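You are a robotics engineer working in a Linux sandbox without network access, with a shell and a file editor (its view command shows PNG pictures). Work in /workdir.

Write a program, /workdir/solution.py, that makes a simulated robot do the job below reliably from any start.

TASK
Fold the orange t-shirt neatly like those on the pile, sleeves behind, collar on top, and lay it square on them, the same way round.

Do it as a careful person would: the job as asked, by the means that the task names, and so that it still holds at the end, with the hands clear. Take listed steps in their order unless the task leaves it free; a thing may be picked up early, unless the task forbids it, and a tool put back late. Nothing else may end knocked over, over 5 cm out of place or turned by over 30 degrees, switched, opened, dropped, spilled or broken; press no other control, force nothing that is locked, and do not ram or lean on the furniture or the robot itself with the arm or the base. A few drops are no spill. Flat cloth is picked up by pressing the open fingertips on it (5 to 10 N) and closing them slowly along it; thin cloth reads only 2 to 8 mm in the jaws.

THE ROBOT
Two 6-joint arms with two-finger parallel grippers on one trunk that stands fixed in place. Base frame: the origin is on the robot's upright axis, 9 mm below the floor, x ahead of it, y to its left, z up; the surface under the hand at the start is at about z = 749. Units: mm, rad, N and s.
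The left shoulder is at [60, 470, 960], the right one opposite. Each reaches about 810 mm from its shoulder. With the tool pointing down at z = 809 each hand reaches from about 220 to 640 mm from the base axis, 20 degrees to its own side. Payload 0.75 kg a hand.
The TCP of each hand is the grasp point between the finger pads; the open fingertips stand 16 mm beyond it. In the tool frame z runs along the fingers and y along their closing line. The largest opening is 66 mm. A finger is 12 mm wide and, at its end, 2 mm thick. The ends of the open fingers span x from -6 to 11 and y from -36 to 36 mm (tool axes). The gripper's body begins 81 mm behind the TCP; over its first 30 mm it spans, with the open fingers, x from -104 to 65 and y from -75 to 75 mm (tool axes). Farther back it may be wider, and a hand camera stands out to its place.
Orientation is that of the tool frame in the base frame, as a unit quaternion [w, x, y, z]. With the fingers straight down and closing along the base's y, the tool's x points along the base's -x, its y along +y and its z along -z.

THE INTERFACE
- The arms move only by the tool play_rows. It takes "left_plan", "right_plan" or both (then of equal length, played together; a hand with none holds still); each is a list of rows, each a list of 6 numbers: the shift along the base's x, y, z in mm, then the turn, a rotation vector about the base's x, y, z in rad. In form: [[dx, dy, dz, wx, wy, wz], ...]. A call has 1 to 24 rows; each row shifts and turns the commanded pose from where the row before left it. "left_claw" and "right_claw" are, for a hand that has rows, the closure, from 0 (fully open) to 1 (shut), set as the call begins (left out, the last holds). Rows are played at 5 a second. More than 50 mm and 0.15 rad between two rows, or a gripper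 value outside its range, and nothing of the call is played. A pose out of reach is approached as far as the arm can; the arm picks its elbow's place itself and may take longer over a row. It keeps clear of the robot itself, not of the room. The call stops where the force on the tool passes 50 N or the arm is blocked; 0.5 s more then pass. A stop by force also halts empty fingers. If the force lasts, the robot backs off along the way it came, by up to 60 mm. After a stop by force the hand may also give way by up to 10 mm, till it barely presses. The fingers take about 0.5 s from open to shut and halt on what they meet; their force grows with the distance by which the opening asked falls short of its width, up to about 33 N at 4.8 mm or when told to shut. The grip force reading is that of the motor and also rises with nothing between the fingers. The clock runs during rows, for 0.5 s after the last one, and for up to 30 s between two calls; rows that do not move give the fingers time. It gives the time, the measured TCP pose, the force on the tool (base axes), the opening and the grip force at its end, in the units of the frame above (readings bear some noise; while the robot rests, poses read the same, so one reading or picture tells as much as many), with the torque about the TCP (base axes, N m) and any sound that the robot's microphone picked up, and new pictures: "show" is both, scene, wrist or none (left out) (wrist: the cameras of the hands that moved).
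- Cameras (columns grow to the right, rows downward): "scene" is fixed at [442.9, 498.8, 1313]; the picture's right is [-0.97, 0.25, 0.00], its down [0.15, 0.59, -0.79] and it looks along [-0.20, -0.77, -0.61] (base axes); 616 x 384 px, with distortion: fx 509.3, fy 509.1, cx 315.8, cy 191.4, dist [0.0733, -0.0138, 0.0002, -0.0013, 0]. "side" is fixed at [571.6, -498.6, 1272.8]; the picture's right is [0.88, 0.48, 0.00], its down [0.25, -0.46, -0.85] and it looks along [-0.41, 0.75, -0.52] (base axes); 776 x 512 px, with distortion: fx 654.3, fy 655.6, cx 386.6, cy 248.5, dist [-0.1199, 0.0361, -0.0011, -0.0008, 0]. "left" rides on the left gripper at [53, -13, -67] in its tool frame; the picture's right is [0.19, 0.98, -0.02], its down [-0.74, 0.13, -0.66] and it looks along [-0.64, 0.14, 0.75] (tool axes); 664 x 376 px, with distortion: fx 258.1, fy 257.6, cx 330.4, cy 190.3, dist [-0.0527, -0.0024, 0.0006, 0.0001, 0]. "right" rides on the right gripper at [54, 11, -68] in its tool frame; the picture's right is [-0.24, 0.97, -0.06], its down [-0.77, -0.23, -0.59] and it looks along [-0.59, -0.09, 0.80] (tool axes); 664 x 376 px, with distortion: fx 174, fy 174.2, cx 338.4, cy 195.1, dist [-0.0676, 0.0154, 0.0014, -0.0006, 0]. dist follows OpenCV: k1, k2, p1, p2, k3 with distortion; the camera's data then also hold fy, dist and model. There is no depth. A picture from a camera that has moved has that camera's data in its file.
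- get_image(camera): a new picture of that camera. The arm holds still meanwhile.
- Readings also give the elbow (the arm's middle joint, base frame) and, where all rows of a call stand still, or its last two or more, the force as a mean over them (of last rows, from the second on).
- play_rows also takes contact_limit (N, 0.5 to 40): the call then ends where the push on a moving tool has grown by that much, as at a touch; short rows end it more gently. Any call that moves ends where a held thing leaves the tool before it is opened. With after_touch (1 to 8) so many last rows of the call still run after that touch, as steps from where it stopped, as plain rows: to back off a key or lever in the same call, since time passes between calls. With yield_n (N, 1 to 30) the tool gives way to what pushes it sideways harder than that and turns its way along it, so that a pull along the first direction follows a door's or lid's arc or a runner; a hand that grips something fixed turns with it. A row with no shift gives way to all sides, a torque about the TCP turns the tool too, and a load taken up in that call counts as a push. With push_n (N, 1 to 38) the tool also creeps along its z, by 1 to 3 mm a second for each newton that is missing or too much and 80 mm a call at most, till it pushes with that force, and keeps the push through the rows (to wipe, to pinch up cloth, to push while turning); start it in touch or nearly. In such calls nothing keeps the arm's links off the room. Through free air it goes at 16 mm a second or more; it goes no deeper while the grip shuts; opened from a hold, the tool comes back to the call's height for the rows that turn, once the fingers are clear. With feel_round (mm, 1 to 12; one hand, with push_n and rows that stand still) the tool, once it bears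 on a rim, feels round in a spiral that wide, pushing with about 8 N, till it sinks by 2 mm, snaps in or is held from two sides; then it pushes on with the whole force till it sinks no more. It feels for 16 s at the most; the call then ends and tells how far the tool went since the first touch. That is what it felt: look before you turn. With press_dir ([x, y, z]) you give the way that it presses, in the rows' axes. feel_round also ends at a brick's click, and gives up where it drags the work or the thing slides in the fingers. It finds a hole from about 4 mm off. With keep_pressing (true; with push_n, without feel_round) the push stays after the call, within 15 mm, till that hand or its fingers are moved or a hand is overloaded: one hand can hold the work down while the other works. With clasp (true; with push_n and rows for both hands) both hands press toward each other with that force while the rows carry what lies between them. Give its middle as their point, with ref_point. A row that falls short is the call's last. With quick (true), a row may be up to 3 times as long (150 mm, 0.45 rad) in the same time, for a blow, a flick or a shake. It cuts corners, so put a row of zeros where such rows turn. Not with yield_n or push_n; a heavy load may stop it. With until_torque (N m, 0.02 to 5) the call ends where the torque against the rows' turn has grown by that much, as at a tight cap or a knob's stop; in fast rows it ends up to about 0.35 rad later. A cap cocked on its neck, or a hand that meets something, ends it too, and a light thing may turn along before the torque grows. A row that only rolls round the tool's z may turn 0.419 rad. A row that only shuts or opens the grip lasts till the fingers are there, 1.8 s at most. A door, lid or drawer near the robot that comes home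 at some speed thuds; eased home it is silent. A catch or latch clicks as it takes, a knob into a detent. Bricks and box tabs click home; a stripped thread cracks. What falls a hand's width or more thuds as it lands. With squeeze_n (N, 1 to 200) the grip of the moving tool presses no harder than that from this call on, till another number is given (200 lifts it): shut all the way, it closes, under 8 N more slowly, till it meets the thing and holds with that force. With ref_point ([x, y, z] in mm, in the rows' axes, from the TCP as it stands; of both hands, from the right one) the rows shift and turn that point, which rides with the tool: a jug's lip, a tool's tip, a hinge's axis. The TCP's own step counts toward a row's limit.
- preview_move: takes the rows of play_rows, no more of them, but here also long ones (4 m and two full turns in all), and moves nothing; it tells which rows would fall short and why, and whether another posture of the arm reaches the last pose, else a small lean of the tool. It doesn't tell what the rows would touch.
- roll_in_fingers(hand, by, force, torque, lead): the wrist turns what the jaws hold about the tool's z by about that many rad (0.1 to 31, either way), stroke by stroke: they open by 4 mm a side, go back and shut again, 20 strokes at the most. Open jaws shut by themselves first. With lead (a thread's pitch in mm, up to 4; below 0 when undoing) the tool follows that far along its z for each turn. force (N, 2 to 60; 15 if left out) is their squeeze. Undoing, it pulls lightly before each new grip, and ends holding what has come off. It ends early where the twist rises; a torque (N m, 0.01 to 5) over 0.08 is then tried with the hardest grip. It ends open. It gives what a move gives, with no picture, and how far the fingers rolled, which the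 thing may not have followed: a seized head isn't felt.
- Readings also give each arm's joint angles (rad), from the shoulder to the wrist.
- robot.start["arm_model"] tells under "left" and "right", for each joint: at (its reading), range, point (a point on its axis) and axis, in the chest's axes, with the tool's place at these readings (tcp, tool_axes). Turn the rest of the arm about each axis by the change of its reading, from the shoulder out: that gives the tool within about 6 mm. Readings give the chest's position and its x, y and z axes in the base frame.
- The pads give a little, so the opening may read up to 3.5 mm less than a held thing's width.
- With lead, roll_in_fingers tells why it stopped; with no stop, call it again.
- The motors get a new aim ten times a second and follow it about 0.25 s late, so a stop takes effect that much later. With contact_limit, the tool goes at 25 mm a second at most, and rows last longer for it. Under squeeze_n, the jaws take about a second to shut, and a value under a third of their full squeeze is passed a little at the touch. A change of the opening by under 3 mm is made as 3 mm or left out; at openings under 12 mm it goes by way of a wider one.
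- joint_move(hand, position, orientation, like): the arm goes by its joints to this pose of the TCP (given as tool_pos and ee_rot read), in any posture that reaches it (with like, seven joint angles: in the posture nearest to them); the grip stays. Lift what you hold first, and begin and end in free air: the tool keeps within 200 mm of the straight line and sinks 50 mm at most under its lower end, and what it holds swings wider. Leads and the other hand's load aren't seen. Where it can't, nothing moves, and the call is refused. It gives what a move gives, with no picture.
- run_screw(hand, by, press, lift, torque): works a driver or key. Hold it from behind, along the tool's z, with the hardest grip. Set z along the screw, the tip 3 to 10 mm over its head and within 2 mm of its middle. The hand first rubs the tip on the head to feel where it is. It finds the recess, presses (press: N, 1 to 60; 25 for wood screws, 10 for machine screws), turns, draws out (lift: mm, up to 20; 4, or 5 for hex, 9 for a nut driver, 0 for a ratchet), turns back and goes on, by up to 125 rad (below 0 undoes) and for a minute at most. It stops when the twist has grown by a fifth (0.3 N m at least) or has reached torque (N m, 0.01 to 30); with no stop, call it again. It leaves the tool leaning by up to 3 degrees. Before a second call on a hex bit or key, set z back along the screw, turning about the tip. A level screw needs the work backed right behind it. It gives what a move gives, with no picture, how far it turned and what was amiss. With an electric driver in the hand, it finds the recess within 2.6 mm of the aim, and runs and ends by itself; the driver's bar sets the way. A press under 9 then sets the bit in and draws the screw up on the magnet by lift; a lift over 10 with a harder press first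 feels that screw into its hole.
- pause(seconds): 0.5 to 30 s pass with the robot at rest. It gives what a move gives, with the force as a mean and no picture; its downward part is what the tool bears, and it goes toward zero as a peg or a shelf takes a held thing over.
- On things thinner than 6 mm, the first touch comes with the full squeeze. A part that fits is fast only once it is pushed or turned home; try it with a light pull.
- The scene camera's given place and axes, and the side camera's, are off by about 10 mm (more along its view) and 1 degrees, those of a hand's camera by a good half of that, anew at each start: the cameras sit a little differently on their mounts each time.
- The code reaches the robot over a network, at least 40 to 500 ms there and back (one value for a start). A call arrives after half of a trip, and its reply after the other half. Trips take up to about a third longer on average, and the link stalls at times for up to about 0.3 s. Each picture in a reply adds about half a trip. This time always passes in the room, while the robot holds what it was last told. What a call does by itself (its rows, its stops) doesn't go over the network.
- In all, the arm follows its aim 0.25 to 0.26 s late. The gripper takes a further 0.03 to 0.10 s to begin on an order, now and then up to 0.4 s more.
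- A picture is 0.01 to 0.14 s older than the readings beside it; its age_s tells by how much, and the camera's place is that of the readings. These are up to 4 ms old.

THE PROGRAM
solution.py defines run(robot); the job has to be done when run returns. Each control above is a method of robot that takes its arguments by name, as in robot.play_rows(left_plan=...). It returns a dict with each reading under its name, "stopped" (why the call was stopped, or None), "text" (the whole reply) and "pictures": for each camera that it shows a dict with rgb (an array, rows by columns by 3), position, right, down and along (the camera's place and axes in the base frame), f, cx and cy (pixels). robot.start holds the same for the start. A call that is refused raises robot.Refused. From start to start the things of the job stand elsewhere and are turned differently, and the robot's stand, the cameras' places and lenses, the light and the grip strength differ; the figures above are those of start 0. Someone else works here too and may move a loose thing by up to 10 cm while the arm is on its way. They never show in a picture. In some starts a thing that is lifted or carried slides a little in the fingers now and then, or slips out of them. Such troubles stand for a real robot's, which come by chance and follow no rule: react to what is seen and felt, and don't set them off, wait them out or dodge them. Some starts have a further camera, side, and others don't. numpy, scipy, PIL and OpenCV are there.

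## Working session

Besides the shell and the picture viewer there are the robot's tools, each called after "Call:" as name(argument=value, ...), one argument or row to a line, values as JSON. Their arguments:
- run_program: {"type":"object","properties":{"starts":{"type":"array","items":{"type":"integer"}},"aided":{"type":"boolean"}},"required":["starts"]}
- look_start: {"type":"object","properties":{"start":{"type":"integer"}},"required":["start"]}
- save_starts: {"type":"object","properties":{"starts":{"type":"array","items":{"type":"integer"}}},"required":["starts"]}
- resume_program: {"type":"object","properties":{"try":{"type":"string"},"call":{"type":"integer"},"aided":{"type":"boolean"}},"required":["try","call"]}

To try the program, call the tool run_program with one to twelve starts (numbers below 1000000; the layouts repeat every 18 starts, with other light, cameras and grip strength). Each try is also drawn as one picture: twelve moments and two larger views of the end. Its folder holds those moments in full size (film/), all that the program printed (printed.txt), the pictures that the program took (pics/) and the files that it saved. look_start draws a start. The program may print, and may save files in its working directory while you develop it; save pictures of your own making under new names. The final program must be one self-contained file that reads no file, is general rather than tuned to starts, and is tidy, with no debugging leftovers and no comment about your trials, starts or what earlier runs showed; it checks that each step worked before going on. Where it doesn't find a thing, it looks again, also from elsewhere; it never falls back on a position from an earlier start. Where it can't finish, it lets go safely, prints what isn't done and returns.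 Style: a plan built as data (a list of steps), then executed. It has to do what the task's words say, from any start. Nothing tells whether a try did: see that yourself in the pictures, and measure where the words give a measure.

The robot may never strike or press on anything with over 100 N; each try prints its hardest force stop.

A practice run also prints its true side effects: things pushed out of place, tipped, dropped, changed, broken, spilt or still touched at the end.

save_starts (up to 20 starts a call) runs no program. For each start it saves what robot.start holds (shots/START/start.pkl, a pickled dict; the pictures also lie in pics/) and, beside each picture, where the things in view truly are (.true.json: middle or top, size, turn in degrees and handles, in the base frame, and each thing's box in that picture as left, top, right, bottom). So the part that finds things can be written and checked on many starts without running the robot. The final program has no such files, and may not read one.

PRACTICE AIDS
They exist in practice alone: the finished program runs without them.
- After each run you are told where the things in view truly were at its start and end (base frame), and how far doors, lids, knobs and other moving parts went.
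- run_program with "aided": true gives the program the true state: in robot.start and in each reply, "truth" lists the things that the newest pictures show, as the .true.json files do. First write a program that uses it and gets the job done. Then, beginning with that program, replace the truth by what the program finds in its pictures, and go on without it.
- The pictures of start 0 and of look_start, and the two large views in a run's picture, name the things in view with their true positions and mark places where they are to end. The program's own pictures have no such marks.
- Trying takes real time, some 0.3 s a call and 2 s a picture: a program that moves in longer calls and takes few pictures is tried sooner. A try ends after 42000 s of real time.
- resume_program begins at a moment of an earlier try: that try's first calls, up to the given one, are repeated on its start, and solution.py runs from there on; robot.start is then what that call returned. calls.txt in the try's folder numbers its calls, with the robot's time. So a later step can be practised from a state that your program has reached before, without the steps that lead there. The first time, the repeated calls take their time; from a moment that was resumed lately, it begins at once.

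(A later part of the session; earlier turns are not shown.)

```bash
cd /workdir && cat src/b_vision.py; cat dev2.py var.py mk.py
```

```text
# ---------------------------------------------------------------- pictures

def orange_mask(rgb):
    r, g, b = cv2.split(cv2.GaussianBlur(rgb.astype(np.float32), (0, 0), 1.0))
    warm, red = (r - b) / (r + b + 16), (r - g) / (r + g + 16)
    hue = (g - b) / np.maximum(r - b, 1)
    core = (warm > 0.36) & (red > 0.14) & (hue > 0.2) & (r > 50)
    if core.sum() < 100:
        return core
    mask = (warm > 0.62 * np.percentile(warm[core], 70)) & (red > 0.08) & (hue > 0.1)
    return ndimage.binary_opening(mask, np.ones((3, 3)))


def tints(rgb):
    """The colour channels as shares of the pale table's."""
    rgb = cv2.GaussianBlur(rgb.astype(np.float32), (0, 0), 1.0)
    pixels = rgb[::4, ::4].reshape(-1, 3)
    paleness = pixels.min(1)
    return cv2.split(rgb / (1 + np.median(pixels[paleness >= np.percentile(paleness, 85)], axis=0)))


def pile_mask(rgb):
    r, g, b = tints(rgb)
    cool = np.maximum(g, b)
    return ((cool - r) / (cool + r + 0.08) > 0.13) & (b > 1.15 * r)


def dark_mask(rgb):
    """The robot's own parts with the gleams on them, and shadows too deep to see into."""
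    dark = (np.max(tints(rgb), axis=0) < 0.3).astype(np.uint8)
    dark = cv2.morphologyEx(dark, cv2.MORPH_CLOSE, cv2.getStructuringElement(cv2.MORPH_ELLIPSE, (45, 45)))
    return ndimage.binary_dilation(dark, iterations=2)


class View:
    """One picture, with what is needed to lay its pixels out on a level plane."""

    def __init__(self, name, picture, errors, arm=None, read=None):
        self.name, self.picture, self.rgb = name, picture, picture["rgb"]
        self.arm, self.read = arm, read
        self.place = np.array(picture["position"], float)
        self.axes = np.array([picture["right"], picture["down"], picture["along"]], float)
        self.effects = arm.joint_effects(read) if arm else None
        self.errors = errors        # this picture's own shift (mm) and turn (deg)

    def camera(self):
        """The camera's corrected place and axes."""
        place, turn = self.place + self.errors[:3], Rot.from_rotvec(self.errors[3:] * DEG)
        if self.arm:
            tool_turn, shift = self.arm.offset(self.effects)
            bracket = self.read.rot.apply(self.arm.errors[11:].reshape(2, 3))
            place = self.read.tip + shift + tool_turn.apply(place + bracket[0] - self.read.tip)
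            turn = turn * tool_turn * Rot.from_rotvec(bracket[1] * DEG)
        return place, turn.apply(self.axes)

    def distort(self, x, y):
        """Pixels of rays (x, y, 1), and the lens' stretch there."""
        p = self.picture
        k1, k2, p1, p2, k3 = p.get("dist", np.zeros(5))
        r2 = x * x + y * y
        gain = 1 + r2 * (k1 + r2 * (k2 + r2 * k3))
        col = p["cx"] + p["f"] * (x * gain + 2 * p1 * x * y + p2 * (r2 + 2 * x * x))
        row = p["cy"] + p.get("fy", p["f"]) * (y * gain + 2 * p2 * x * y + p1 * (r2 + 2 * y * y))
        return np.stack([col, row], -1), 1 + r2 * (3 * k1 + r2 * (5 * k2 + 7 * r2 * k3))

    def rays(self, pixels):
        """Rays through pixels in the camera's axes, without those beyond the lens' range."""
        ray = np.zeros((len(pixels), 2))
        for _ in range(40):
            seen, stretch = self.distort(*ray.T)
            ray += (pixels - seen) / (self.picture["f"] * np.maximum(stretch, 1)[:, None])
            ray = np.clip(ray, -5, 5)
        return np.c_[ray, np.ones(len(ray))][np.linalg.norm(pixels - seen, axis=1) < 0.3]

    def on_plane(self, rays, z):
        """Where rays meet the plane at height z, and how far from the camera that is."""
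        place, axes = self.camera()
        way = rays @ axes
        way = way * ((z - place[2]) / np.minimum(way[:, 2], -1e-3))[:, None]
        return place[:2] + way[:, :2], np.linalg.norm(way, axis=1)

    def pixels(self, points):
        """The pixels of points, and which of them the picture covers."""
        place, axes = self.camera()
        x, y, depth = np.moveaxis((points - place) @ axes.T, -1, 0)
        x, y = x / np.maximum(depth, 1), y / np.maximum(depth, 1)
        pixels, stretch = self.distort(x, y)
        inside = ((pixels > 1) & (pixels < np.array(self.rgb.shape[1::-1]) - 2)).all(-1)
        return pixels, inside & (depth > 1) & (stretch > 0.2) & (x * x + y * y < 6)

    def from_above(self, image, places, z, unseen):
        """An image's values at places on the plane at height z."""
        pixels, covered = self.pixels(np.dstack([places, np.full(places.shape[:2], z)]))
        return np.where(covered, cv2.remap(image, pixels.astype(np.float32), None, cv2.INTER_NEAREST), unseen)

    def blobs_near(self, mask, z, centre, radius):
        """The parts of a mask that lie near a place on the plane."""
        labels, count = ndimage.label(mask)
        kept = np.zeros_like(mask)
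        for label in np.flatnonzero(np.bincount(labels.ravel())[1:] > 150) + 1:
            rays = self.rays(np.argwhere(labels == label)[::25, ::-1])
            places = self.on_plane(rays, z)[0]
            if len(rays) and np.median(np.linalg.norm(places - centre, axis=1)) < radius:
                kept |= labels == label
        return kept

    def edge_rays(self, mask, every=3):
        """Rays through the mask's outline where it borders on the pale table."""
        contours = cv2.findContours(mask.astype(np.uint8), cv2.RETR_EXTERNAL, cv2.CHAIN_APPROX_NONE)[0]
        contours = [c[:, 0].astype(float) for c in contours if len(c) > 40]
        if not contours:
            return np.zeros((0, 3))
        points, tangents = (np.vstack([ndimage.gaussian_filter1d(c, width, 0, order, mode="wrap")
                                       for c in contours])[::every] for width, order in ((1, 0), (2.5, 1)))
        normals = tangents[:, ::-1] * [-1, 1] / (np.linalg.norm(tangents, axis=1)[:, None] + 1e-9)
        steps = np.arange(-4, 5.1, 0.5)
        across = (points[:, None] + steps[:, None] * normals[:, None]).astype(np.float32)
        colours = cv2.remap(cv2.GaussianBlur(self.rgb.astype(np.float32), (0, 0), 0.7),
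                            across, None, cv2.INTER_LINEAR)
        inner, outer = colours[:, :2].mean(1), colours[:, -2:].mean(1)
        pale = (outer > inner * [0.5, 0.9, 1.4] + [0, 0, 6]).all(1)
        rise = (colours[..., 2] - inner[:, 2:]) / np.maximum(outer - inner, 1)[:, 2:]
        shift = steps[-1] + 0.25 - 0.5 * np.clip((rise - 0.2) / 0.4, 0, 1).sum(1)
        rays = self.rays((points + shift[:, None] * normals)[pale])
        return rays[rays @ self.axes[:, 2] < -0.3 * np.linalg.norm(rays, axis=1)]


# ---------------------------------------------------------------- the flat shirt

# Half the cut of a t-shirt as (u from the hem, v from the middle), mm; it is scaled to what is seen.
CUT = {"hem": (0, 166.5), "armpit": (261, 164.4), "cuff": (246, 206.5), "sleeve": (346, 252.5),
       "shoulder": (407.5, 135), "yoke": (433.5, 63.5), "collar": (444, 50.5), "nape": (434, 28)}
LENGTH = CUT["nape"][0]


def shirt_outline(scale):
    half = np.array(list(CUT.values())) * scale
    return np.vstack([half, half[::-1] * [1, -1]])


def place_shirt(points, scale, guesses, fold=1000.0):
    """Matches edge points with a shirt whose side beyond v = fold is folded in.

    Gives its frame, where that fold lies at the hem and at the nape, and the mean miss in mm."""
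    points, outline = points[::max(1, len(points) // 250)], shirt_outline(scale)

    def misses(x):
        local = Frame(x[:2], x[2] * DEG).local(points)
        beyond_fold = local[:, 1] - np.interp(local[:, 0], (0, LENGTH), x[3:])
        return np.r_[np.maximum(outline_distance(outline, local), beyond_fold), 0.02 * (x[3:] - fold)]

    best = min((least_squares(misses, np.r_[guess.origin, guess.angle / DEG, fold, fold], loss="soft_l1",
                              f_scale=4, max_nfev=60) for guess in guesses), key=lambda fit: fit.cost)
    return Frame(best.x[:2], wrap(best.x[2] * DEG)), best.x[3:], np.abs(best.fun).mean()


def calibrate(arms, sightings, frame, z):
    """Fits the shirt's place, height and size together with the arms' and cameras' errors.

    sightings pairs each view with the rays through the flat shirt's outline in it."""
    shirt = np.zeros(6)
    start = np.r_[frame.origin, frame.angle, z, 1, 1]
    everything = range(len(sightings))
    blocks = [(shirt, np.array([50, 50, 0.2, 30, 0.03, 0.02]), everything)]
    blocks += [(arm.errors, Arm.SPREAD, [k for k in everything if sightings[k][0].arm is arm])
               for arm in arms]
    blocks += [(view.errors, np.repeat([0.5, 0.1] if view.arm else [10, 0.8], 3), [k])
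               for k, (view, _) in enumerate(sightings)]
    unknowns = [(values, i, spread[i], seen_in) for values, spread, seen_in in blocks
                for i in range(len(values))]
    first = np.cumsum([0] + [len(rays) for _, rays in sightings])

    def current():
        x, y, angle, height, size, breadth = start + shirt
        return Frame((x, y), angle), height, size * np.array([1, breadth])

    def misses(k):
        place, height, scale = current()
        points, distance = sightings[k][0].on_plane(sightings[k][1], height)
        return outline_distance(shirt_outline(scale), place.local(points)) * 300 / distance

    for tolerance in (30, 20, 12, 8, 5, 3, 2, 2):
        miss = np.concatenate([misses(k) for k in everything])
        slopes = np.zeros((len(miss), len(unknowns)))
        for column, (values, i, spread, seen_in) in enumerate(unknowns):
            values[i] += 1e-3 * spread
            for k in seen_in:
                rows = slice(first[k], first[k + 1])
                slopes[rows, column] = (misses(k) - miss[rows]) / 1e-3
            values[i] -= 1e-3 * spread
        weighted = slopes.T / (1.5 * (tolerance ** 2 + miss ** 2))
        prior = np.array([values[i] / spread for values, i, spread, _ in unknowns])
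        step = np.linalg.solve(weighted @ slopes + np.eye(len(unknowns)), weighted @ miss + prior)
        for (values, i, spread, _), change in zip(unknowns, step):
            values[i] -= change * spread
    return (*current(), [np.median(np.abs(misses(k))) for k in everything])



# ---- development harness (never part of the final program)
import pickle, base64, time, zlib, sys
np.set_printoptions(suppress=True, precision=1, linewidth=220)
LOG = open('log.txt', 'w')
def fmt(a):
    if isinstance(a, Box): return 'Box(%.0f,%.0f %.1f° %.0fx%.0f)' % (*a.frame.origin, a.frame.angle / DEG, a.length, a.width)
    return '%.1f' % a if isinstance(a, (float, np.floating)) else str(a)
def log(*a): LOG.write(' '.join(map(fmt, a)) + '\n'); LOG.flush()
TRUTH = {}; CALLS = [0]; T0 = time.time(); JOB = []; VAR = {}; SHOW = 'none'; SHOW2 = 'scene'; STEP = [-1, '']
class Spy:
    def __init__(s, robot):
        s.r = robot; s.start = robot.start; s.note(s.start); s.Refused = robot.Refused
    def note(s, r):
        for o in r.get('truth', []): TRUTH[o['name']] = o
    def __getattr__(s, name):
        def call(**k):
            r = getattr(s.r, name)(**k); CALLS[0] += 1; s.note(r); return r
        return call
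_follow = Hands.follow
def follow(s, path, *args, **how):
    f = sys._getframe(1); names = []
    while f and len(names) < 3: names.append(f.f_code.co_name); f = f.f_back
    try: _follow(s, path, *args, **how)
    finally:
        r = s.reply
        for h in path[0]:
            p = s.pose(h); a = s.aim[h]
            log(CALLS[0], '<'.join(n for n in names if n != 'go')[:24], h[0], 't', r['clock'], 'aim', a.tip.round(0), 'err', p.tip - a.tip, 'rot', (p.rot * a.rot.inv()).as_rotvec() / DEG,
                'z', (100 * a.rot.apply(UP)).round(), 'q', (np.array(r[h + '_joint angles'][4:]) / DEG).round(), 'Fz', r[h + '_contact_force'][2], 'w', r[h + '_grip_width'], r['stopped'] or '',
                [l[:160] for l in r['text'].split('\n') if 'short' in l] or '', round(time.time() - T0))
Hands.follow = follow
def plain(x):
    if isinstance(x, Frame): return ('F', x.origin, x.angle, id(x))
    if isinstance(x, Rot): return ('R', x.as_quat())
    if callable(x): return ('C', x.__name__)
    if hasattr(x, '_fields'): return ('N', type(x).__name__, [plain(y) for y in x])
    if isinstance(x, dict): return ('D', {k: plain(y) for k, y in x.items()})
    return ('V', x)
FRAMES = {}
def rich(x):
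    k = x[0]
    if k == 'F': return FRAMES.setdefault(x[3], Frame(x[1], x[2]))
    if k == 'R': return Rot.from_quat(x[1])
    if k == 'C': return globals()[x[1]]
    if k == 'N': return globals()[x[1]](*map(rich, x[2]))
    if k == 'D': return {k: rich(y) for k, y in x[1].items()}
    return x[1]
def note(tag, *a):
    job = JOB[0]; H = job.hands
    log('#', tag, *a, '@%d t%.0f' % (CALLS[0], H.reply['clock']))
    if tag == 'STEP':
        if a[0] != STEP[1]:
            STEP[:] = [s.name for s in _plan()].index(a[0]), a[0]
            pickle.dump(dict(step=a[0], call=CALLS[0], truth=dict(TRUTH), layout=VAR['layout'], job=plain({k: v for k, v in vars(job).items() if k != 'hands'}), hands=plain({k: getattr(H, k) for k in ('sent', 'aim', 'trim', 'scene_errors')}),
                         arms={h: vars(H.arms[h]) for h in HANDS}), open('state_%02d.pkl' % STEP[0], 'wb'))
    elif not tag.startswith(('TROUBLE', 'moved')):
        out = {}
        for v in H.views():
            place, axes = v.camera(); out[v.name] = dict(v.picture, position=place, right=axes[0], down=axes[1], along=axes[2])
        pickle.dump((out, dict(TRUTH), job.table), open('look_%d%s.pkl' % (STEP[0], tag), 'wb'))
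        for n, o in TRUTH.items():
            if 'orange' in n or ('kids' in n and tag in ('pile', 'fetched', 'stacked', 'returned')): log('   TRUE', n[:12], str({k: o[k] for k in o if k not in ('name', 'box')}).replace('.0', '').replace(', ', ',').replace("'", ''))
def wrist_angles(arm, pose):
    w, tool = arm.wrist(pose), pose.rot.apply(UP); out, sl = normed(w * [1, 1, 0]), arm.upper_arm_slope(w)
    fore = normed(w - arm.upper * (np.cos(sl) * out + np.sin(sl) * UP)); n = normed(np.cross(fore, tool)); p = np.cross(UP, out); y = pose.rot.apply([0, 1, 0])
    return np.array([np.arctan2(np.cross(p, n) @ fore, p @ n), np.arccos(fore @ tool), np.arctan2(np.cross(n, y) @ tool, n @ y)]) / DEG
_rows_to = Hands.rows_to
def rows_to(s, poses, pace):
    rows = _rows_to(s, poses, pace)
    for h in poses:
        q = wrist_angles(s.arms[h], s.aim[h]); extra = (s.aim[h].rot * poses[h].rot.inv()).magnitude() / DEG
        if abs(q[0]) > 140 or q[1] < 10 or abs(q[2]) > 168 or not s.arms[h].reaches(s.aim[h]) or (extra > 4 and s.aim[h].tip[2] < 800): log('   RISK', h, s.aim[h].tip.round(), q.round(), s.arms[h].reaches(s.aim[h]), extra)
    return rows
Hands.rows_to = rows_to
_init, _run, _plan = Job.__init__, run, make_plan
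RESUME = None; LAST = 99
LAYOUTS = np.array([(426,54),(454,50),(434,71),(443,148),(419,124),(462,50),(437,25),(428,58),(502,137),(458,109),(453,52),(486,125),(491,-32),(496,137),(468,156),(513,161),(455,-81),(466,27)])
def init(s, robot):
    JOB.append(s)
    if not RESUME: return _init(s, robot)
    Arm.__init__ = lambda a, start, hand: vars(a).update(RESUME['arms'][hand])
    _init(s, robot); vars(s).update(rich(RESUME['job'])); vars(s.hands).update(rich(RESUME['hands']))
Job.__init__ = init
def make_plan():
    plan = _plan()
    return plan[[s.name for s in plan].index(RESUME['step']) if RESUME else 0:LAST + 1]
def run(robot):
    if RESUME: TRUTH.update(RESUME['truth']); CALLS[0] = RESUME['call']
    spy = Spy(robot); o = TRUTH.get('orange t-shirt')
    VAR['layout'] = RESUME['layout'] if RESUME else int(np.linalg.norm(LAYOUTS - o['centre'][:2], axis=1).argmin()) if o else 0
    VAR.update(variant(VAR['layout'])); log('# VAR', VAR)
    _run(spy)
def variant(k):
    k=[0,1,3,4,6,7,9,15].index(k) if k in [0,1,3,4,6,7,9,15] else k
    return dict(spread=[8,14][k%2],loop=[8,4][k//2%2],hang=[215,240,215][k%3],deep=[22,30,14,22][k//2%4])
"""mk.py [RUN STEP [LAST]]: builds the development solution.py, to resume at a step of a run"""
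import sys,pickle,zlib,base64
s=''.join(open(f).read() for f in('src/a_geom.py','src/b_vision.py','src/b2_chart.py','src/c_motion.py','src/d_job.py','dev2.py','var.py'))
a=sys.argv[1:]
if len(a)>1:
    raw=open(f'runs/{a[0]}/state_{int(a[1]):02d}.pkl','rb').read(); st=pickle.loads(raw); print(st['step'],'call',st['call'])
    s+='RESUME=pickle.loads(zlib.decompress(base64.b64decode(%r)))\n'%base64.b64encode(zlib.compress(raw))
if len(a) in(1,3): s+='LAST=%s\n'%a[-1]
open('solution.py','w').write(s)
```

```bash
cd /workdir && cat src/b2_chart.py; cat sm l2 ed.py; cat looks.py crop.py offl.py; ls runs | tail -12; ls runs/024_start7
```

```text
# ---------------------------------------------------------------- things on the table

CELL = 2.0                  # mm
GRID = np.stack(np.meshgrid(np.arange(120, 900, CELL), np.arange(-760, 560, CELL), indexing="ij"), -1)

Patch = namedtuple("Patch", "cells edge middle colour heights")
Box = namedtuple("Box", "frame length width")       # the frame lies in its middle


def chart(views, colour, heights):
    """For each cell of GRID: 1 where all views allow the colour at these heights, else 0; NaN if unseen."""
    shares, blurs = [], []
    for view in views:
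        kinds = np.where(ndimage.binary_fill_holes(colour(view.rgb)), 2, dark_mask(view.rgb)).astype(np.uint8)
        seen = np.min([view.from_above(kinds, GRID, z, 1) for z in heights], axis=0)
        cloth, known = (cv2.GaussianBlur(cells.astype(float), (0, 0), 1.5) for cells in (seen == 2, seen != 1))
        place = view.camera()[0]
        drop = place[2] - heights[0]
        shares.append(np.where(known > 0.6, cloth / (known + 1e-9), np.nan))
        blurs.append(np.where(known > 0.6, drop + ((GRID - place[:2]) ** 2).sum(2) / drop, np.inf))
    return np.fmin.reduce(np.where(blurs <= 1.8 * np.min(blurs, axis=0), shares, np.nan))


def large_parts(cells):
    labels = ndimage.label(cells)[0]
    return [labels == 1 + k for k in np.flatnonzero(np.bincount(labels.ravel())[1:] * CELL ** 2 > 90 ** 2)]


def bare_table(shares):
    """The cells of a chart that lack its colour, but for prints and seams on the cloth."""
    return sum(large_parts(ndimage.binary_opening(shares <= 0.5, iterations=3)), np.zeros(shares.shape)) > 0


def find_patches(views, colour, heights):
    """The garments of one colour that the views show."""
    shares = chart(views, colour, heights)
    table, patches = bare_table(shares), []
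    cloth = ndimage.binary_fill_holes(ndimage.binary_closing(shares > 0.5, iterations=5)) & ~table
    for cells in large_parts(ndimage.binary_opening(cloth, iterations=2)):
        rim = (cells & ndimage.binary_dilation(table)) | (table & ndimage.binary_dilation(cells))
        if rim.sum() > 150:
            patches.append(Patch(cells, GRID[rim], GRID[cells].mean(0), colour, heights))
    return patches


def has_moved(patch, views):
    """Whether the table now shows well inside a patch, and its cloth well outside."""
    shares, away = chart(views, patch.colour, patch.heights), ndimage.distance_transform_edt(~patch.cells) * CELL
    bared = bare_table(shares) & ndimage.binary_erosion(patch.cells, iterations=6)
    covered = (shares > 0.5) & (away > 12) & (away < 100)
    note("moved?", bared.sum() / patch.cells.sum() * 100, covered.sum() / patch.cells.sum() * 100)
    return min(bared.sum(), covered.sum()) > 0.015 * patch.cells.sum()


def fit_box(patch, toward):
    """The rectangle along a patch's edge, headed as nearly this way as its sides allow."""
    middle, size, angle = cv2.minAreaRect(GRID[patch.cells].astype(np.float32))
    quarters = round(wrap(toward - angle * DEG) / (np.pi / 2))
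    first = np.r_[middle, angle + 90 * quarters, np.roll(size, quarters)]

    def misses(x):
        beyond = np.abs(Frame(x[:2], x[2] * DEG).local(patch.edge)) - x[3:] / 2
        return np.r_[beyond.max(1), 0.1 * (x - first)]

    x = least_squares(misses, first, loss="soft_l1", f_scale=2).x
    return Box(Frame(x[:2], wrap(x[2] * DEG)), x[3], x[4])


def side_edges(patch, frame, u):
    """How far a patch reaches toward each hand's side of a frame, at u."""
    along, across = frame.local(GRID[patch.cells]).T
    near = np.abs(along - u) < 16
    if not near.any():
        raise Failed("there is no cloth where it is to be gripped")
    return {hand: np.percentile(SIDE[hand] * across[near], 99) + CELL for hand in HANDS}


def collar_marks(view, box, z):
    """How much seam shows in the middle of a folded shirt's front end, and of its rear end."""
    u, v = np.meshgrid(np.arange(-80, -10, 1.5) + box.length / 2, np.arange(-60, 61, 1.5), indexing="ij")
    grey = np.log(8 + cv2.GaussianBlur(view.rgb.astype(np.float32).mean(2), (0, 0), 0.7))
    marks = []
    for end in (1, -1):
        top = view.from_above(grey, box.frame.origin + np.stack([end * u, v], -1) @ box.frame.axes, z, 0)
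        marks.append(np.abs(ndimage.gaussian_laplace(top, 2.5))[4:-4, 4:-4].mean())
    return marks


#!/usr/bin/env python
"""sm RUN [regex]: one line of notes for each start"""
import sys,glob,re
pat=sys.argv[2] if len(sys.argv)>2 else '.'
for d in sorted(glob.glob(f'runs/{sys.argv[1]}_*'),key=lambda d:int(d.split('start')[1].split('_')[0])):
    L=[re.sub(r' +',' ',re.sub(r' t\d+$','',l[2:].strip())).replace('[ ','[') for l in open(d+'/log.txt') if l[0]=='#' and 'STEP' not in l and 'VAR' not in l and re.search(pat,l)]
    print(d.split('start')[1],'|'.join(re.sub(r'(\d\d)\.\d?',r'\1',l) for l in L))
#!/bin/sh
grep -v TRUE | sed -E 's/<[a-z_<]*//; s/ t [0-9.]+//; s/ rot \[[^]]*\]//; s/ q \[[^]]*\]//; s/\. / /g; s/\.\]/]/g; s/ +/ /g; s/\[ /[/g; s/ [0-9]+$//; s/ aim//' | cut -c1-${1:-110}
def sub(f,a,b):
    f={'a':'src/a_geom.py','b':'src/b_vision.py','b2':'src/b2_chart.py','c':'src/c_motion.py','d':'src/d_job.py'}.get(f,f)
    s=open(f).read(); assert s.count(a)==1,(f,s.count(a),a); open(f,'w').write(s.replace(a,b))
import sys
from util import *
run=sys.argv[1]; tags=sys.argv[2].split(','); S=float(sys.argv[3]); half=[float(x) for x in sys.argv[4].split(',')]
cols=[]
for d in sorted(glob.glob(f'runs/{run}_*'),key=lambda d:int(d.split('start')[1].split('_')[0])):
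    col=[]
    for t in tags:
        t,c=t.split(':')
        try: pics,T,z=pickle.load(open(f'{d}/look_{t}.pkl','rb'))
        except Exception: col.append(np.zeros((len(np.arange(0,2*half[0],S)),len(np.arange(0,2*half[1],S)),3),'u1')); continue
        o=T['orange t-shirt']; x,y,zz=o['centre']
        im=ortho(pics[{'l':'left','r':'right','s':'scene'}[c]],zz,x-half[0],x+half[0],y-half[1],y+half[1],S)[...,::-1].copy()
        cv2.putText(im,d.split('start')[1]+':'+t,(3,16),0,0.55,(255,0,0),2); col.append(im)
    cols.append(np.vstack(col))
n=int(sys.argv[5]) if len(sys.argv)>5 else len(cols)
while len(cols)%n: cols.append(cols[0]*0)
cv2.imwrite('v/m.png',np.vstack([np.hstack(cols[i:i+n]) for i in range(0,len(cols),n)]))
"""crop.py COLS W files: crops each picture round the orange cloth"""
import sys,cv2,numpy as np,os
exec(open('/workdir/src/a_geom.py').read()+open('/workdir/src/b_vision.py').read())
cols,w=int(sys.argv[1]),int(sys.argv[2]); ims=[]
for f in sys.argv[3:]:
    im=cv2.imread(f); m=orange_mask(im[...,::-1])&(im[...,2]>2.6*im[...,0].astype(float)); l,n=ndimage.label(m)
    if n:
        m=l==np.bincount(l.ravel())[1:].argmax()+1; y,x=np.nonzero(m); cx,cy=(x.min()+x.max())/2,(y.min()+y.max())/2
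        s=max(np.ptp(x),np.ptp(y)*4/3)*1.25+30
    else: cx,cy,s=im.shape[1]/2,im.shape[0]/2,im.shape[1]
    k=w/s; im=cv2.warpAffine(im,np.array([[k,0,w/2-k*cx],[0,k,w*3/8-k*cy]]),(w,w*3//4),flags=cv2.INTER_CUBIC)
    p=f.split('/'); cv2.putText(im,(p[-3].split('start')[1]+':' if len(p)>2 else '')+p[-1][:-4],(3,14),0,0.45,(255,0,0),2); ims.append(im)
while len(ims)%cols: ims.append(ims[0]*0)
cv2.imwrite('/workdir/v/m.png',np.vstack([np.hstack(ims[i:i+cols]) for i in range(0,len(ims),cols)]))
"""offline helpers: views and job state of a run"""
from util import *
exec(''.join(open('/workdir/src/'+f).read() for f in('a_geom.py','b_vision.py','b2_chart.py')))
_d=open('/workdir/dev2.py').read(); exec(_d[_d.index('FRAMES = {}'):_d.index('def note(tag')])
def state(run,step):
    st=pickle.load(open(f'/workdir/runs/{run}/state_{step:02d}.pkl','rb')); return st,rich(st['job'])
def views_at(run,call,st):
    out=[]; s0=start(int(run.split('start')[1])) if os.path.exists(f"/workdir/shots/{run.split('start')[1]}") else start(0)
    for n in('left','right','scene'):
        f=f'/workdir/runs/{run}/pics/{call:03d}_{n}.png'
        if not os.path.exists(f): continue
        p=loadpic(f)
        if n=='scene': out.append(View(n,p,rich(st['hands'])['scene_errors'])); continue
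        arm=Arm.__new__(Arm); vars(arm).update(st['arms'][n]); r0=read_pose(s0,n); p0=s0['pictures'][n]
        ax=lambda p:Rot.from_matrix(np.array([p['right'],p['down'],p['along']]).T)
        d=ax(p)*ax(p0).inv(); out.append(View(n,p,np.zeros(6),arm,Pose(np.array(p['position'])+d.apply(r0.tip-p0['position']),d*r0.rot)))
    return out
023_start1
023_start5
023_start6
023_start7
024_start0
024_start1
024_start15
024_start3
024_start4
024_start6
024_start7
024_start9
calls.txt
film
film.png
log.txt
look_0cal.pkl
look_10returned.pkl
look_1pile.pkl
look_2shirt.pkl
look_3shirt.pkl
look_4shirt.pkl
look_5shirt.pkl
look_5strip.pkl
look_6strip.pkl
look_7strip.pkl
look_8fetched.pkl
look_8pile.pkl
look_9hem.pkl
look_9stacked.pkl
pics
printed.txt
solution.py
state_00.pkl
state_01.pkl
state_02.pkl
state_03.pkl
state_04.pkl
state_05.pkl
state_06.pkl
state_07.pkl
state_08.pkl
state_09.pkl
state_10.pkl
```

```bash
cd /workdir && cat mock2.py; cat t_clear.py; grep -n '^#' runs/024_start7/log.txt | cut -c1-200
```

```text
"""dry run: a kinematic robot and ideal patches"""
import sys,os,pickle,numpy as np
from mock import Mock
from util import start,truth
n=int(sys.argv[1]); st=start(n); T=truth(n); st['truth']=list(T.values()); src=open('solution.py').read(); os.makedirs('/tmp/mock',exist_ok=True); os.chdir('/tmp/mock')
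exec(compile(src,'/workdir/solution.py','exec'))
o=T['orange t-shirt']; oc=np.array(o['own_corners'])[:,:2]; hem=(oc[0]+oc[1])/2
c=np.array(T['folded blue kids t-shirt']['corners'])[:,:2]; c=c[np.argsort(c[:,0])]; PF=Frame(c.mean(0),heading(c[2:].mean(0)-c[:2].mean(0)))
def patch(f,poly,colour,h):
    m=np.zeros(GRID.shape[:2],'u1'); cv2.fillPoly(m,[((f.origin+poly@f.axes-GRID[0,0])/CELL)[:,::-1].round().astype('i4')],1); m=m>0
    return Patch(m,GRID[m&~ndimage.binary_erosion(m)],GRID[m].mean(0),colour,h)
R=np.array([(1,1),(1,-1),(-1,-1),(-1,1)])*[107,88]
def find_patches(views,colour,h):
    j=JOB[0]; k=STEP[0]
    if colour is pile_mask or h[0]-j.table>40: return [patch(j.pile.frame if j.pile else PF,R,colour,h)]
    P=shirt_outline(1); P[:,1]=np.clip(P[:,1],-88 if k>=5 else -999,88 if k>=3 else 999)
    return [patch(j.shirt,P,colour,h)]
def has_moved(*a): return False
def collar_marks(*a): return 2.,1.
def measure(j): j.shirt=Frame(hem,heading(np.array(o['neck'][:2])-hem)); j.table=750.; j.cloth=j.spot(hem,orange_mask,FLAT,999)
Job.measure_shirt=measure
REC=[]; _r=Hands.rows_to
def rec(s,poses,pace):
    rows=_r(s,poses,pace); REC.extend((STEP[0],h,[round(float(x),3) for x in np.r_[s.sent[h].tip,s.sent[h].rot.as_quat()]]) for h in poses); return rows
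Hands.rows_to=rec
run(Mock(st)); pickle.dump(REC,open('rec.pkl','wb')); os.system("grep -E '^#|RISK' log.txt | grep -E 'STEP|RISK|TROUB|VAR'")
exec(''.join(open('src/'+f).read() for f in('a_geom.py','b_vision.py')))
from util import truth
import sys
P=shirt_outline(1); P=np.vstack([np.linspace(a,b,10) for a,b in zip(P,np.roll(P,-1,0))])
for bulge in ((0,0),(10,25)):
  out=[];xs=[]
  for n in range(18):
    T=truth(n); o=T['orange t-shirt']
    if 'folded blue kids t-shirt' not in T: continue
    oc=np.array(o['own_corners'])[:,:2]; hem=(oc[0]+oc[1])/2; f=Frame(hem,heading(np.array(o['neck'][:2])-hem)).moved(217); g=Frame((520,-130),91*DEG).moved(217)
    c=np.array(T['folded blue kids t-shirt']['corners'])[:,:2]; c=c[np.argsort(c[:,0])]; PF=Frame(c.mean(0),heading(c[2:].mean(0)-c[:2].mean(0)))
    d=[];x=[]
    for t in np.linspace(0,1,30):
        q=f.toward(g,t); q=Frame(q.origin+np.sin(np.pi*t)*np.array(bulge),q.angle).moved(-217); W=q.origin+P@q.axes
        d.append((np.abs(PF.local(W))-[112,90]).max(1).min()); x.append(W[:,0].min())
    out.append(round(min(d))); xs.append(round(min(x)))
  print(bulge,out,xs)
1:# VAR {'layout': 7, 'spread': 14, 'loop': 8, 'hang': 215, 'deep': 14}
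2:# STEP measure the shirt @0 t0
17:# cal [193.1  49.6] 1.9 738.8 [101.1 100.1] [0.5 0.3 0.4 0.3 0.8 0.4 0.5 0.5 0.8 0.7 1.2 0.8 0.8 0.6 0.3] @7 t19
19:# STEP measure the pile @7 t19
24:# pile Box(347,-404 11.0° 215x179) 2.6 1.0 @9 t27
28:# STEP turn the shirt crosswise @9 t27
31:# moved? 0.0 0.6 @10 t31
40:# shirt [ 502.2 -116.2] 87.9 [1000. 1000.] 5.9 @14 t42
42:# STEP fold in the near side @14 t42
45:# moved? 0.0 0.0 @15 t45
67:# shirt [ 474.3 -116.6] 86.3 [86.3 95.1] 3.9 @22 t58
69:# STEP draw the shirt nearer @22 t58
72:# moved? 0.0 0.0 @23 t62
82:# shirt [ 333.8 -132.6] 90.2 [ 97.  101.8] 3.4 @28 t70
84:# STEP fold in the far side @28 t70
87:# moved? 1.5 2.9 @29 t73
88:# TROUBLE the cloth was moved @29 t73
95:# strip Box(369,86 88.9° 425x264) [np.float64(258.0), np.float64(258.0), np.float64(257.0), np.float64(331.0), np.float64(312.0)] @34 t81
97:# shirt [ 330. -132.] 90.0 [91.6 98.2] 3.1 @34 t81
99:# TROUBLE check @34 t81
100:# STEP fold in the far side @34 t81
103:# moved? 1.8 0.6 @35 t85
118:# strip Box(348,84 89.8° 421x188) [np.float64(187.0), np.float64(186.0), np.float64(187.0), np.float64(189.0), np.float64(195.0)] @42 t97
120:# STEP turn the collar toward the robot @42 t97
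123:# moved? 0.0 0.1 @43 t102
136:# strip Box(472,50 160.9° 420x180) [np.float64(179.0), np.float64(178.0), np.float64(179.0), np.float64(183.0), np.float64(188.0)] @49 t113
138:# STEP make room for the pile @49 t113
141:# moved? 1.2 5.5 @50 t117
150:# strip Box(618,94 -143.9° 418x179) [np.float64(183.0), np.float64(182.0), np.float64(175.0), np.float64(177.0), np.float64(183.0)] @54 t126
152:# STEP slide the pile within reach of both hands @54 t126
157:# pile Box(347,-404 10.8° 214x179) 2.7 1.1 @56 t132
163:# moved? 0.0 0.4 @57 t134
169:# fetched Box(338,-122 32.7° 213x172) [-2.4 -9.7] -3.4 @61 t144
173:# STEP fold the shirt in half on the pile @61 t144
176:# moved? 0.0 2.1 @62 t149
190:# hem 15.3 @68 t160
205:# stacked Box(367,-103 33.3° 187x218) [35.2  0.7] 0.6 @74 t173
209:# STEP slide the pile back to its place @74 t173
212:# moved? 1.3 3.3 @75 t176
218:# returned Box(390,-393 17.4° 187x216) [44.1  2.8] 6.6 @79 t185
```

```bash
cd /workdir && sed -n 173,222p runs/024_start7/log.txt | cut -c1-330 | sed -E 's/ rot \[[^]]*\]//; s/ +/ /g' | cut -c1-420; ls runs/024_start7/pics | grep png | tail -32 | tr '\n' ' '
```

```text
# STEP fold the shirt in half on the pile @61 t144
62 swing<hover<fold_onto_pi l t 149.1 aim [428. 57. 777.] err [-2.5 9.5 -4.7] z [ 13. -16. -98.] q [ 1. 51. -71.] Fz 1.4 w 44.0 732
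62 swing<hover<fold_onto_pi r t 149.1 aim [525. -76. 777.] err [-6.7 -2.2 -4. ] z [ 5. 21. -98.] q [ 7. 66. -153.] Fz 1.6 w 44.0 732
# moved? 0.0 2.1 @62 t149
63 press<fold_onto_pile l t 151.1 aim [428. 57. 739.] err [0.8 2.2 3. ] z [ 13. -16. -98.] q [ 0. 46. -71.] Fz 10.9 w 44.6 736
63 press<fold_onto_pile r t 151.1 aim [525. -76. 739.] err [-0.1 0.2 3.7] z [ 5. 21. -98.] q [ 9. 59. -155.] Fz 9.7 w 44.0 736
64 shift<pinch l t 152.4 aim [428. 57. 735.] err [ 3.9 -1.5 5.4] z [ 13. -16. -98.] q [ 0. 44. -71.] Fz 7.1 w 3.4 752
64 shift<pinch r t 152.4 aim [525. -76. 735.] err [1.7 1.9 5.3] z [ 5. 21. -98.] q [ 9. 58. -156.] Fz 7.4 w 3.5 752
 RISK right [526. -77. 775.] [ 14. 64. -150.] True 8.8
65 haul<fold_onto_pile<carr l t 153.9 aim [428. 58. 807.] err [ 0.4 -0.9 -12.2] z [ 20. -23. -95.] q [ -0. 42. -48.] Fz -4.0 w 3.4 782
65 haul<fold_onto_pile<carr r t 153.9 aim [526. -78. 807.] err [ -9.4 0.4 -21.1] z [ -3. 32. -95.] q [ 18. 67. -138.] Fz -3.4 w 3.4 782
66 haul<fold_onto_pile<carr l t 156.3 aim [383. 6. 953.] err [ 1. -2.9 -20.6] z [ 34. -44. -83.] q [ -5. 37. -11.] Fz -4.0 w 3.4 822
66 haul<fold_onto_pile<carr r t 156.3 aim [ 474. -135. 953.] err [ 0.9 5.1 -12.8] z [-26. 50. -83.] q [ 35. 85. -113.] Fz -0.6 w 3.4 822
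67 haul<fold_onto_pile<carr l t 157.8 aim [290. -53. 993.] err [ 3.2 -2.4 -15.5] z [ 30. -47. -83.] q [-11. 46. 19.] Fz -3.3 w 3.4 851
67 haul<fold_onto_pile<carr r t 157.8 aim [ 381. -195. 993.] err [ 5.2 5.8 -3.9] z [-30. 47. -83.] q [ 35. 85. -102.] Fz 0.2 w 3.4 851
68 fold_onto_pile<carry_out l t 159.6 aim [ 198. -113. 993.] err [ 4.8 -2.2 -7. ] z [ 26. -50. -83.] q [-16. 51. 53.] Fz -1.7 w 3.2 895
68 fold_onto_pile<carry_out r t 159.6 aim [ 288. -254. 993.] err [6.5 4.5 3. ] z [-34. 44. -83.] q [ 34. 84. -86.] Fz -0.6 w 3.4 895
# hem 15.3 @68 t160
 TRUE orange t-shi {centre: [319,-130,872],corners: [[298,-273,976],[516,-116,750],[416,48,741],[184,-103,975]],top_z: 1024,own_corners: [[455,4,761],[495,-71,772],[334,-180,904],[283,-96,890]],lies_open: 0.4,neck: [219,-189,1006]}
69 haul<fold_onto_pile<carr l t 161.1 aim [ 178. -125. 993.] err [ 4.7 -1.4 -8.3] z [ 26. -50. -83.] q [-18. 53. 55.] Fz -1.6 w 3.2 927
69 haul<fold_onto_pile<carr r t 161.1 aim [ 269. -267. 993.] err [6.1 4.6 3.8] z [-34. 44. -83.] q [ 34. 85. -86.] Fz 0.6 w 3.4 927
70 haul<fold_onto_pile<carr l t 163.2 aim [264. -70. 928.] err [ 0.5 -5.6 -13.4] z [ 33. -45. -83.] q [-21. 39. 59.] Fz -1.2 w 3.2 974
70 haul<fold_onto_pile<carr r t 163.2 aim [ 354. -212. 928.] err [-0.4 -0.7 1.4] z [-28. 49. -83.] q [ 38. 71. -86.] Fz -0.1 w 3.4 974
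71 haul<fold_onto_pile<carr l t 166.3 aim [365. -5. 802.] err [-1.6 -7.5 2.3] z [ 40. -47. -79.] q [-53. 12. 149.] Fz 1.7 w 3.2 1040
71 haul<fold_onto_pile<carr r t 166.3 aim [ 456. -146. 802.] err [-1.6 -1.5 -0.1] z [-26. 56. -79.] q [ 46. 62. -28.] Fz 2.1 w 3.2 1040
72 shift<fold_onto_pile l t 167.7 aim [365. -5. 802.] err [-1.3 -6. 0.9] z [ 40. -47. -79.] q [-54. 13. 149.] Fz 1.8 w 20.2 1059
72 shift<fold_onto_pile r t 167.7 aim [ 456. -146. 802.] err [-1.7 -1.2 -0.1] z [-26. 56. -79.] q [ 46. 62. -28.] Fz 2.2 w 20.2 1059
 RISK left [347. 24. 810.] [ 48. 9. -141.] True 0.0
73 fold_onto_pile<carry_out l t 169.5 aim [331. 38. 873.] err [ 1.9 1.7 -14.9] z [ 33. -38. -87.] q [-21. 27. 118.] Fz -4.0 w 20.2 1076
73 fold_onto_pile<carry_out r t 169.5 aim [ 481. -196. 873.] err [ -3.1 -1.6 -12. ] z [-21. 45. -87.] q [ 34. 70. -19.] Fz -3.5 w 20.2 1076
74 swing<look_down<see_stac l t 173.2 aim [ 300. 280. 1037.] err [-0.2 -0.1 -3.7] z [ 0. 0. -100.] q [ 0. 89. -26.] Fz -2.3 w 65.9 1080
74 swing<look_down<see_stac r t 173.2 aim [ 296. -149. 1017.] err [ 0.4 -1.9 -6.4] z [ 0. 0. -100.] q [ 0. 87. 25.] Fz -2.4 w 65.9 1080
# stacked Box(367,-103 33.3° 187x218) [35.2 0.7] 0.6 @74 t173
 TRUE orange t-shi {centre: [354,-110,791],corners: [[330,-244,789],[507,-124,764],[409,34,754],[224,-81,799]],top_z: 816,own_corners: [[440,-5,774],[481,-84,789],[382,-151,790],[322,-88,791]],lies_open: 0.31,neck: [428,-54,788]}
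 TRUE folded blue {centre: [345,-121,768],corners: [[294,-242,772],[471,-151,772],[365,2,759],[213,-128,766]],top_z: 780}
 TRUE folded teal {centre: [339,-122,749],corners: [[280,-242,752],[463,-157,756],[369,2,757],[205,-124,753]],top_z: 759}
# STEP slide the pile back to its place @74 t173
75 swing<hover<slide_pile l t 175.9 aim [ 300. 280. 1037.] err [-0.6 0.4 -3.2] z [ 0. 0. -100.] q [ 0. 89. -26.] Fz -2.9 w 65.9 1083
75 swing<hover<slide_pile r t 175.9 aim [ 342. -120. 826.] err [-3.3 -1.3 6.5] z [ 0. 0. -100.] q [ 0. 58. 23.] Fz 1.4 w 65.9 1083
# moved? 1.3 3.3 @75 t176
76 slide_pile<return_pile r t 178.2 aim [ 342. -120. 751.] err [ 1.2 3.3 14.8] z [ 0. 0. -100.] q [ 0. 48. 23.] Fz 13.5 w 65.9 1099
77 slide_pile<return_pile<c r t 182.2 aim [ 352. -421. 751.] err [ 7.6 16.8 16. ] z [ 0. 0. -100.] q [ 2. 30. 2.] Fz 20.5 w 65.4 1197
78 slide_pile<return_pile r t 183.3 aim [ 352. -421. 841.] err [-6.8 2.3 0.5] z [ 0. 0. -100.] q [ 0. 48. 3.] Fz -2.8 w 65.9 1220
79 swing<look_down<see_stac l t 185.2 aim [ 300. 280. 1037.] err [-0.6 0.3 -3.2] z [ 0. 0. -100.] q [ 0. 89. -26.] Fz -2.7 w 65.9 1235
79 swing<look_down<see_stac r t 185.2 aim [ 298. -414. 1017.] err [-2. 0.3 -0.1] z [ 0. 0. -100.] q [ 0. 85. 6.] Fz -2.7 w 65.9 1235
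# returned Box(390,-393 17.4° 187x216) [44.1 2.8] 6.6 @79 t185
 TRUE orange t-shi {centre: [369,-400,784],corners: [[302,-517,783],[512,-454,768],[466,-279,756],[258,-329,793]],top_z: 812,own_corners: [[485,-326,780],[499,-417,787],[385,-453,777],[347,-365,775]],lies_open: 0.32,neck: [453,-377,787]}
 TRUE folded blue {centre: [360,-398,765],corners: [[275,-495,768],[470,-464,767],[416,-288,760],[234,-362,767]],top_z: 780}
 TRUE folded teal {centre: [354,-388,748],corners: [[262,-482,750],[461,-455,753],[448,-299,755],[227,-347,753]],top_z: 759}
063_scene.png 064_left.png 064_right.png 064_scene.png 065_scene.png 066_scene.png 068_left.png 068_right.png 068_scene.png 069_left.png 069_right.png 069_scene.png 072_scene.png 073_scene.png 074_scene.png 075_left.png 075_right.png 075_scene.png 076_scene.png 077_scene.png 078_scene.png 081_left.png 081_right.png 081_scene.png 082_left.png 082_right.png 082_scene.png 083_scene.png 084_scene.png 086_left.png 086_right.png 086_scene.png 
```

View /workdir/runs/024_start7/film.png

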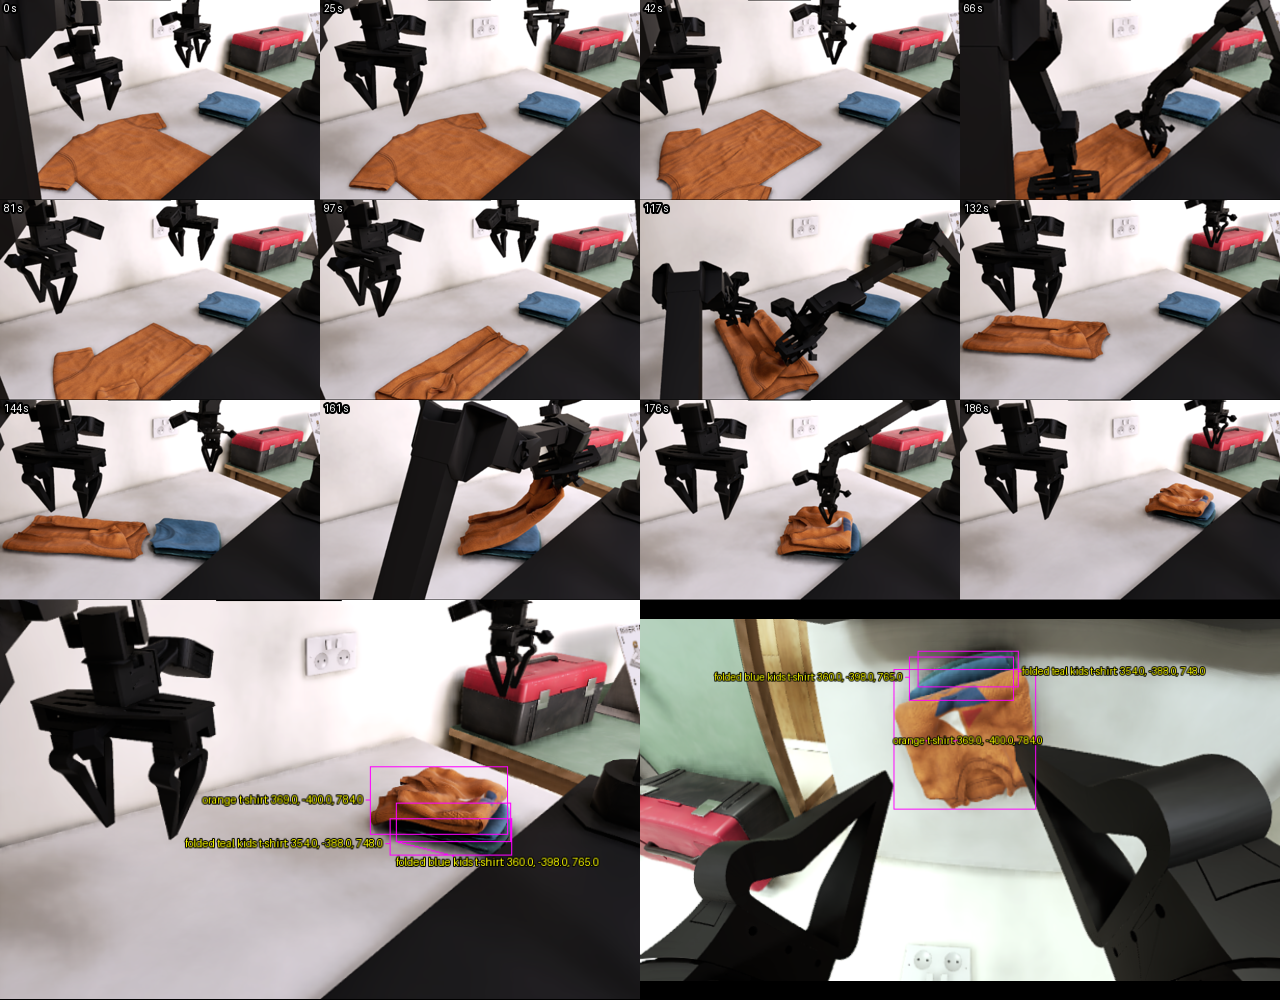

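```bash
cd /workdir && P=runs/024_start7/pics; python crop.py 4 400 $P/069_scene.png $P/072_scene.png $P/073_scene.png $P/074_scene.png $P/075_scene.png $P/076_scene.png $P/077_scene.png $P/078_scene.png $P/081_scene.png $P/081_right.png $P/084_scene.png $P/086_right.png
```

```text
(no output)
```

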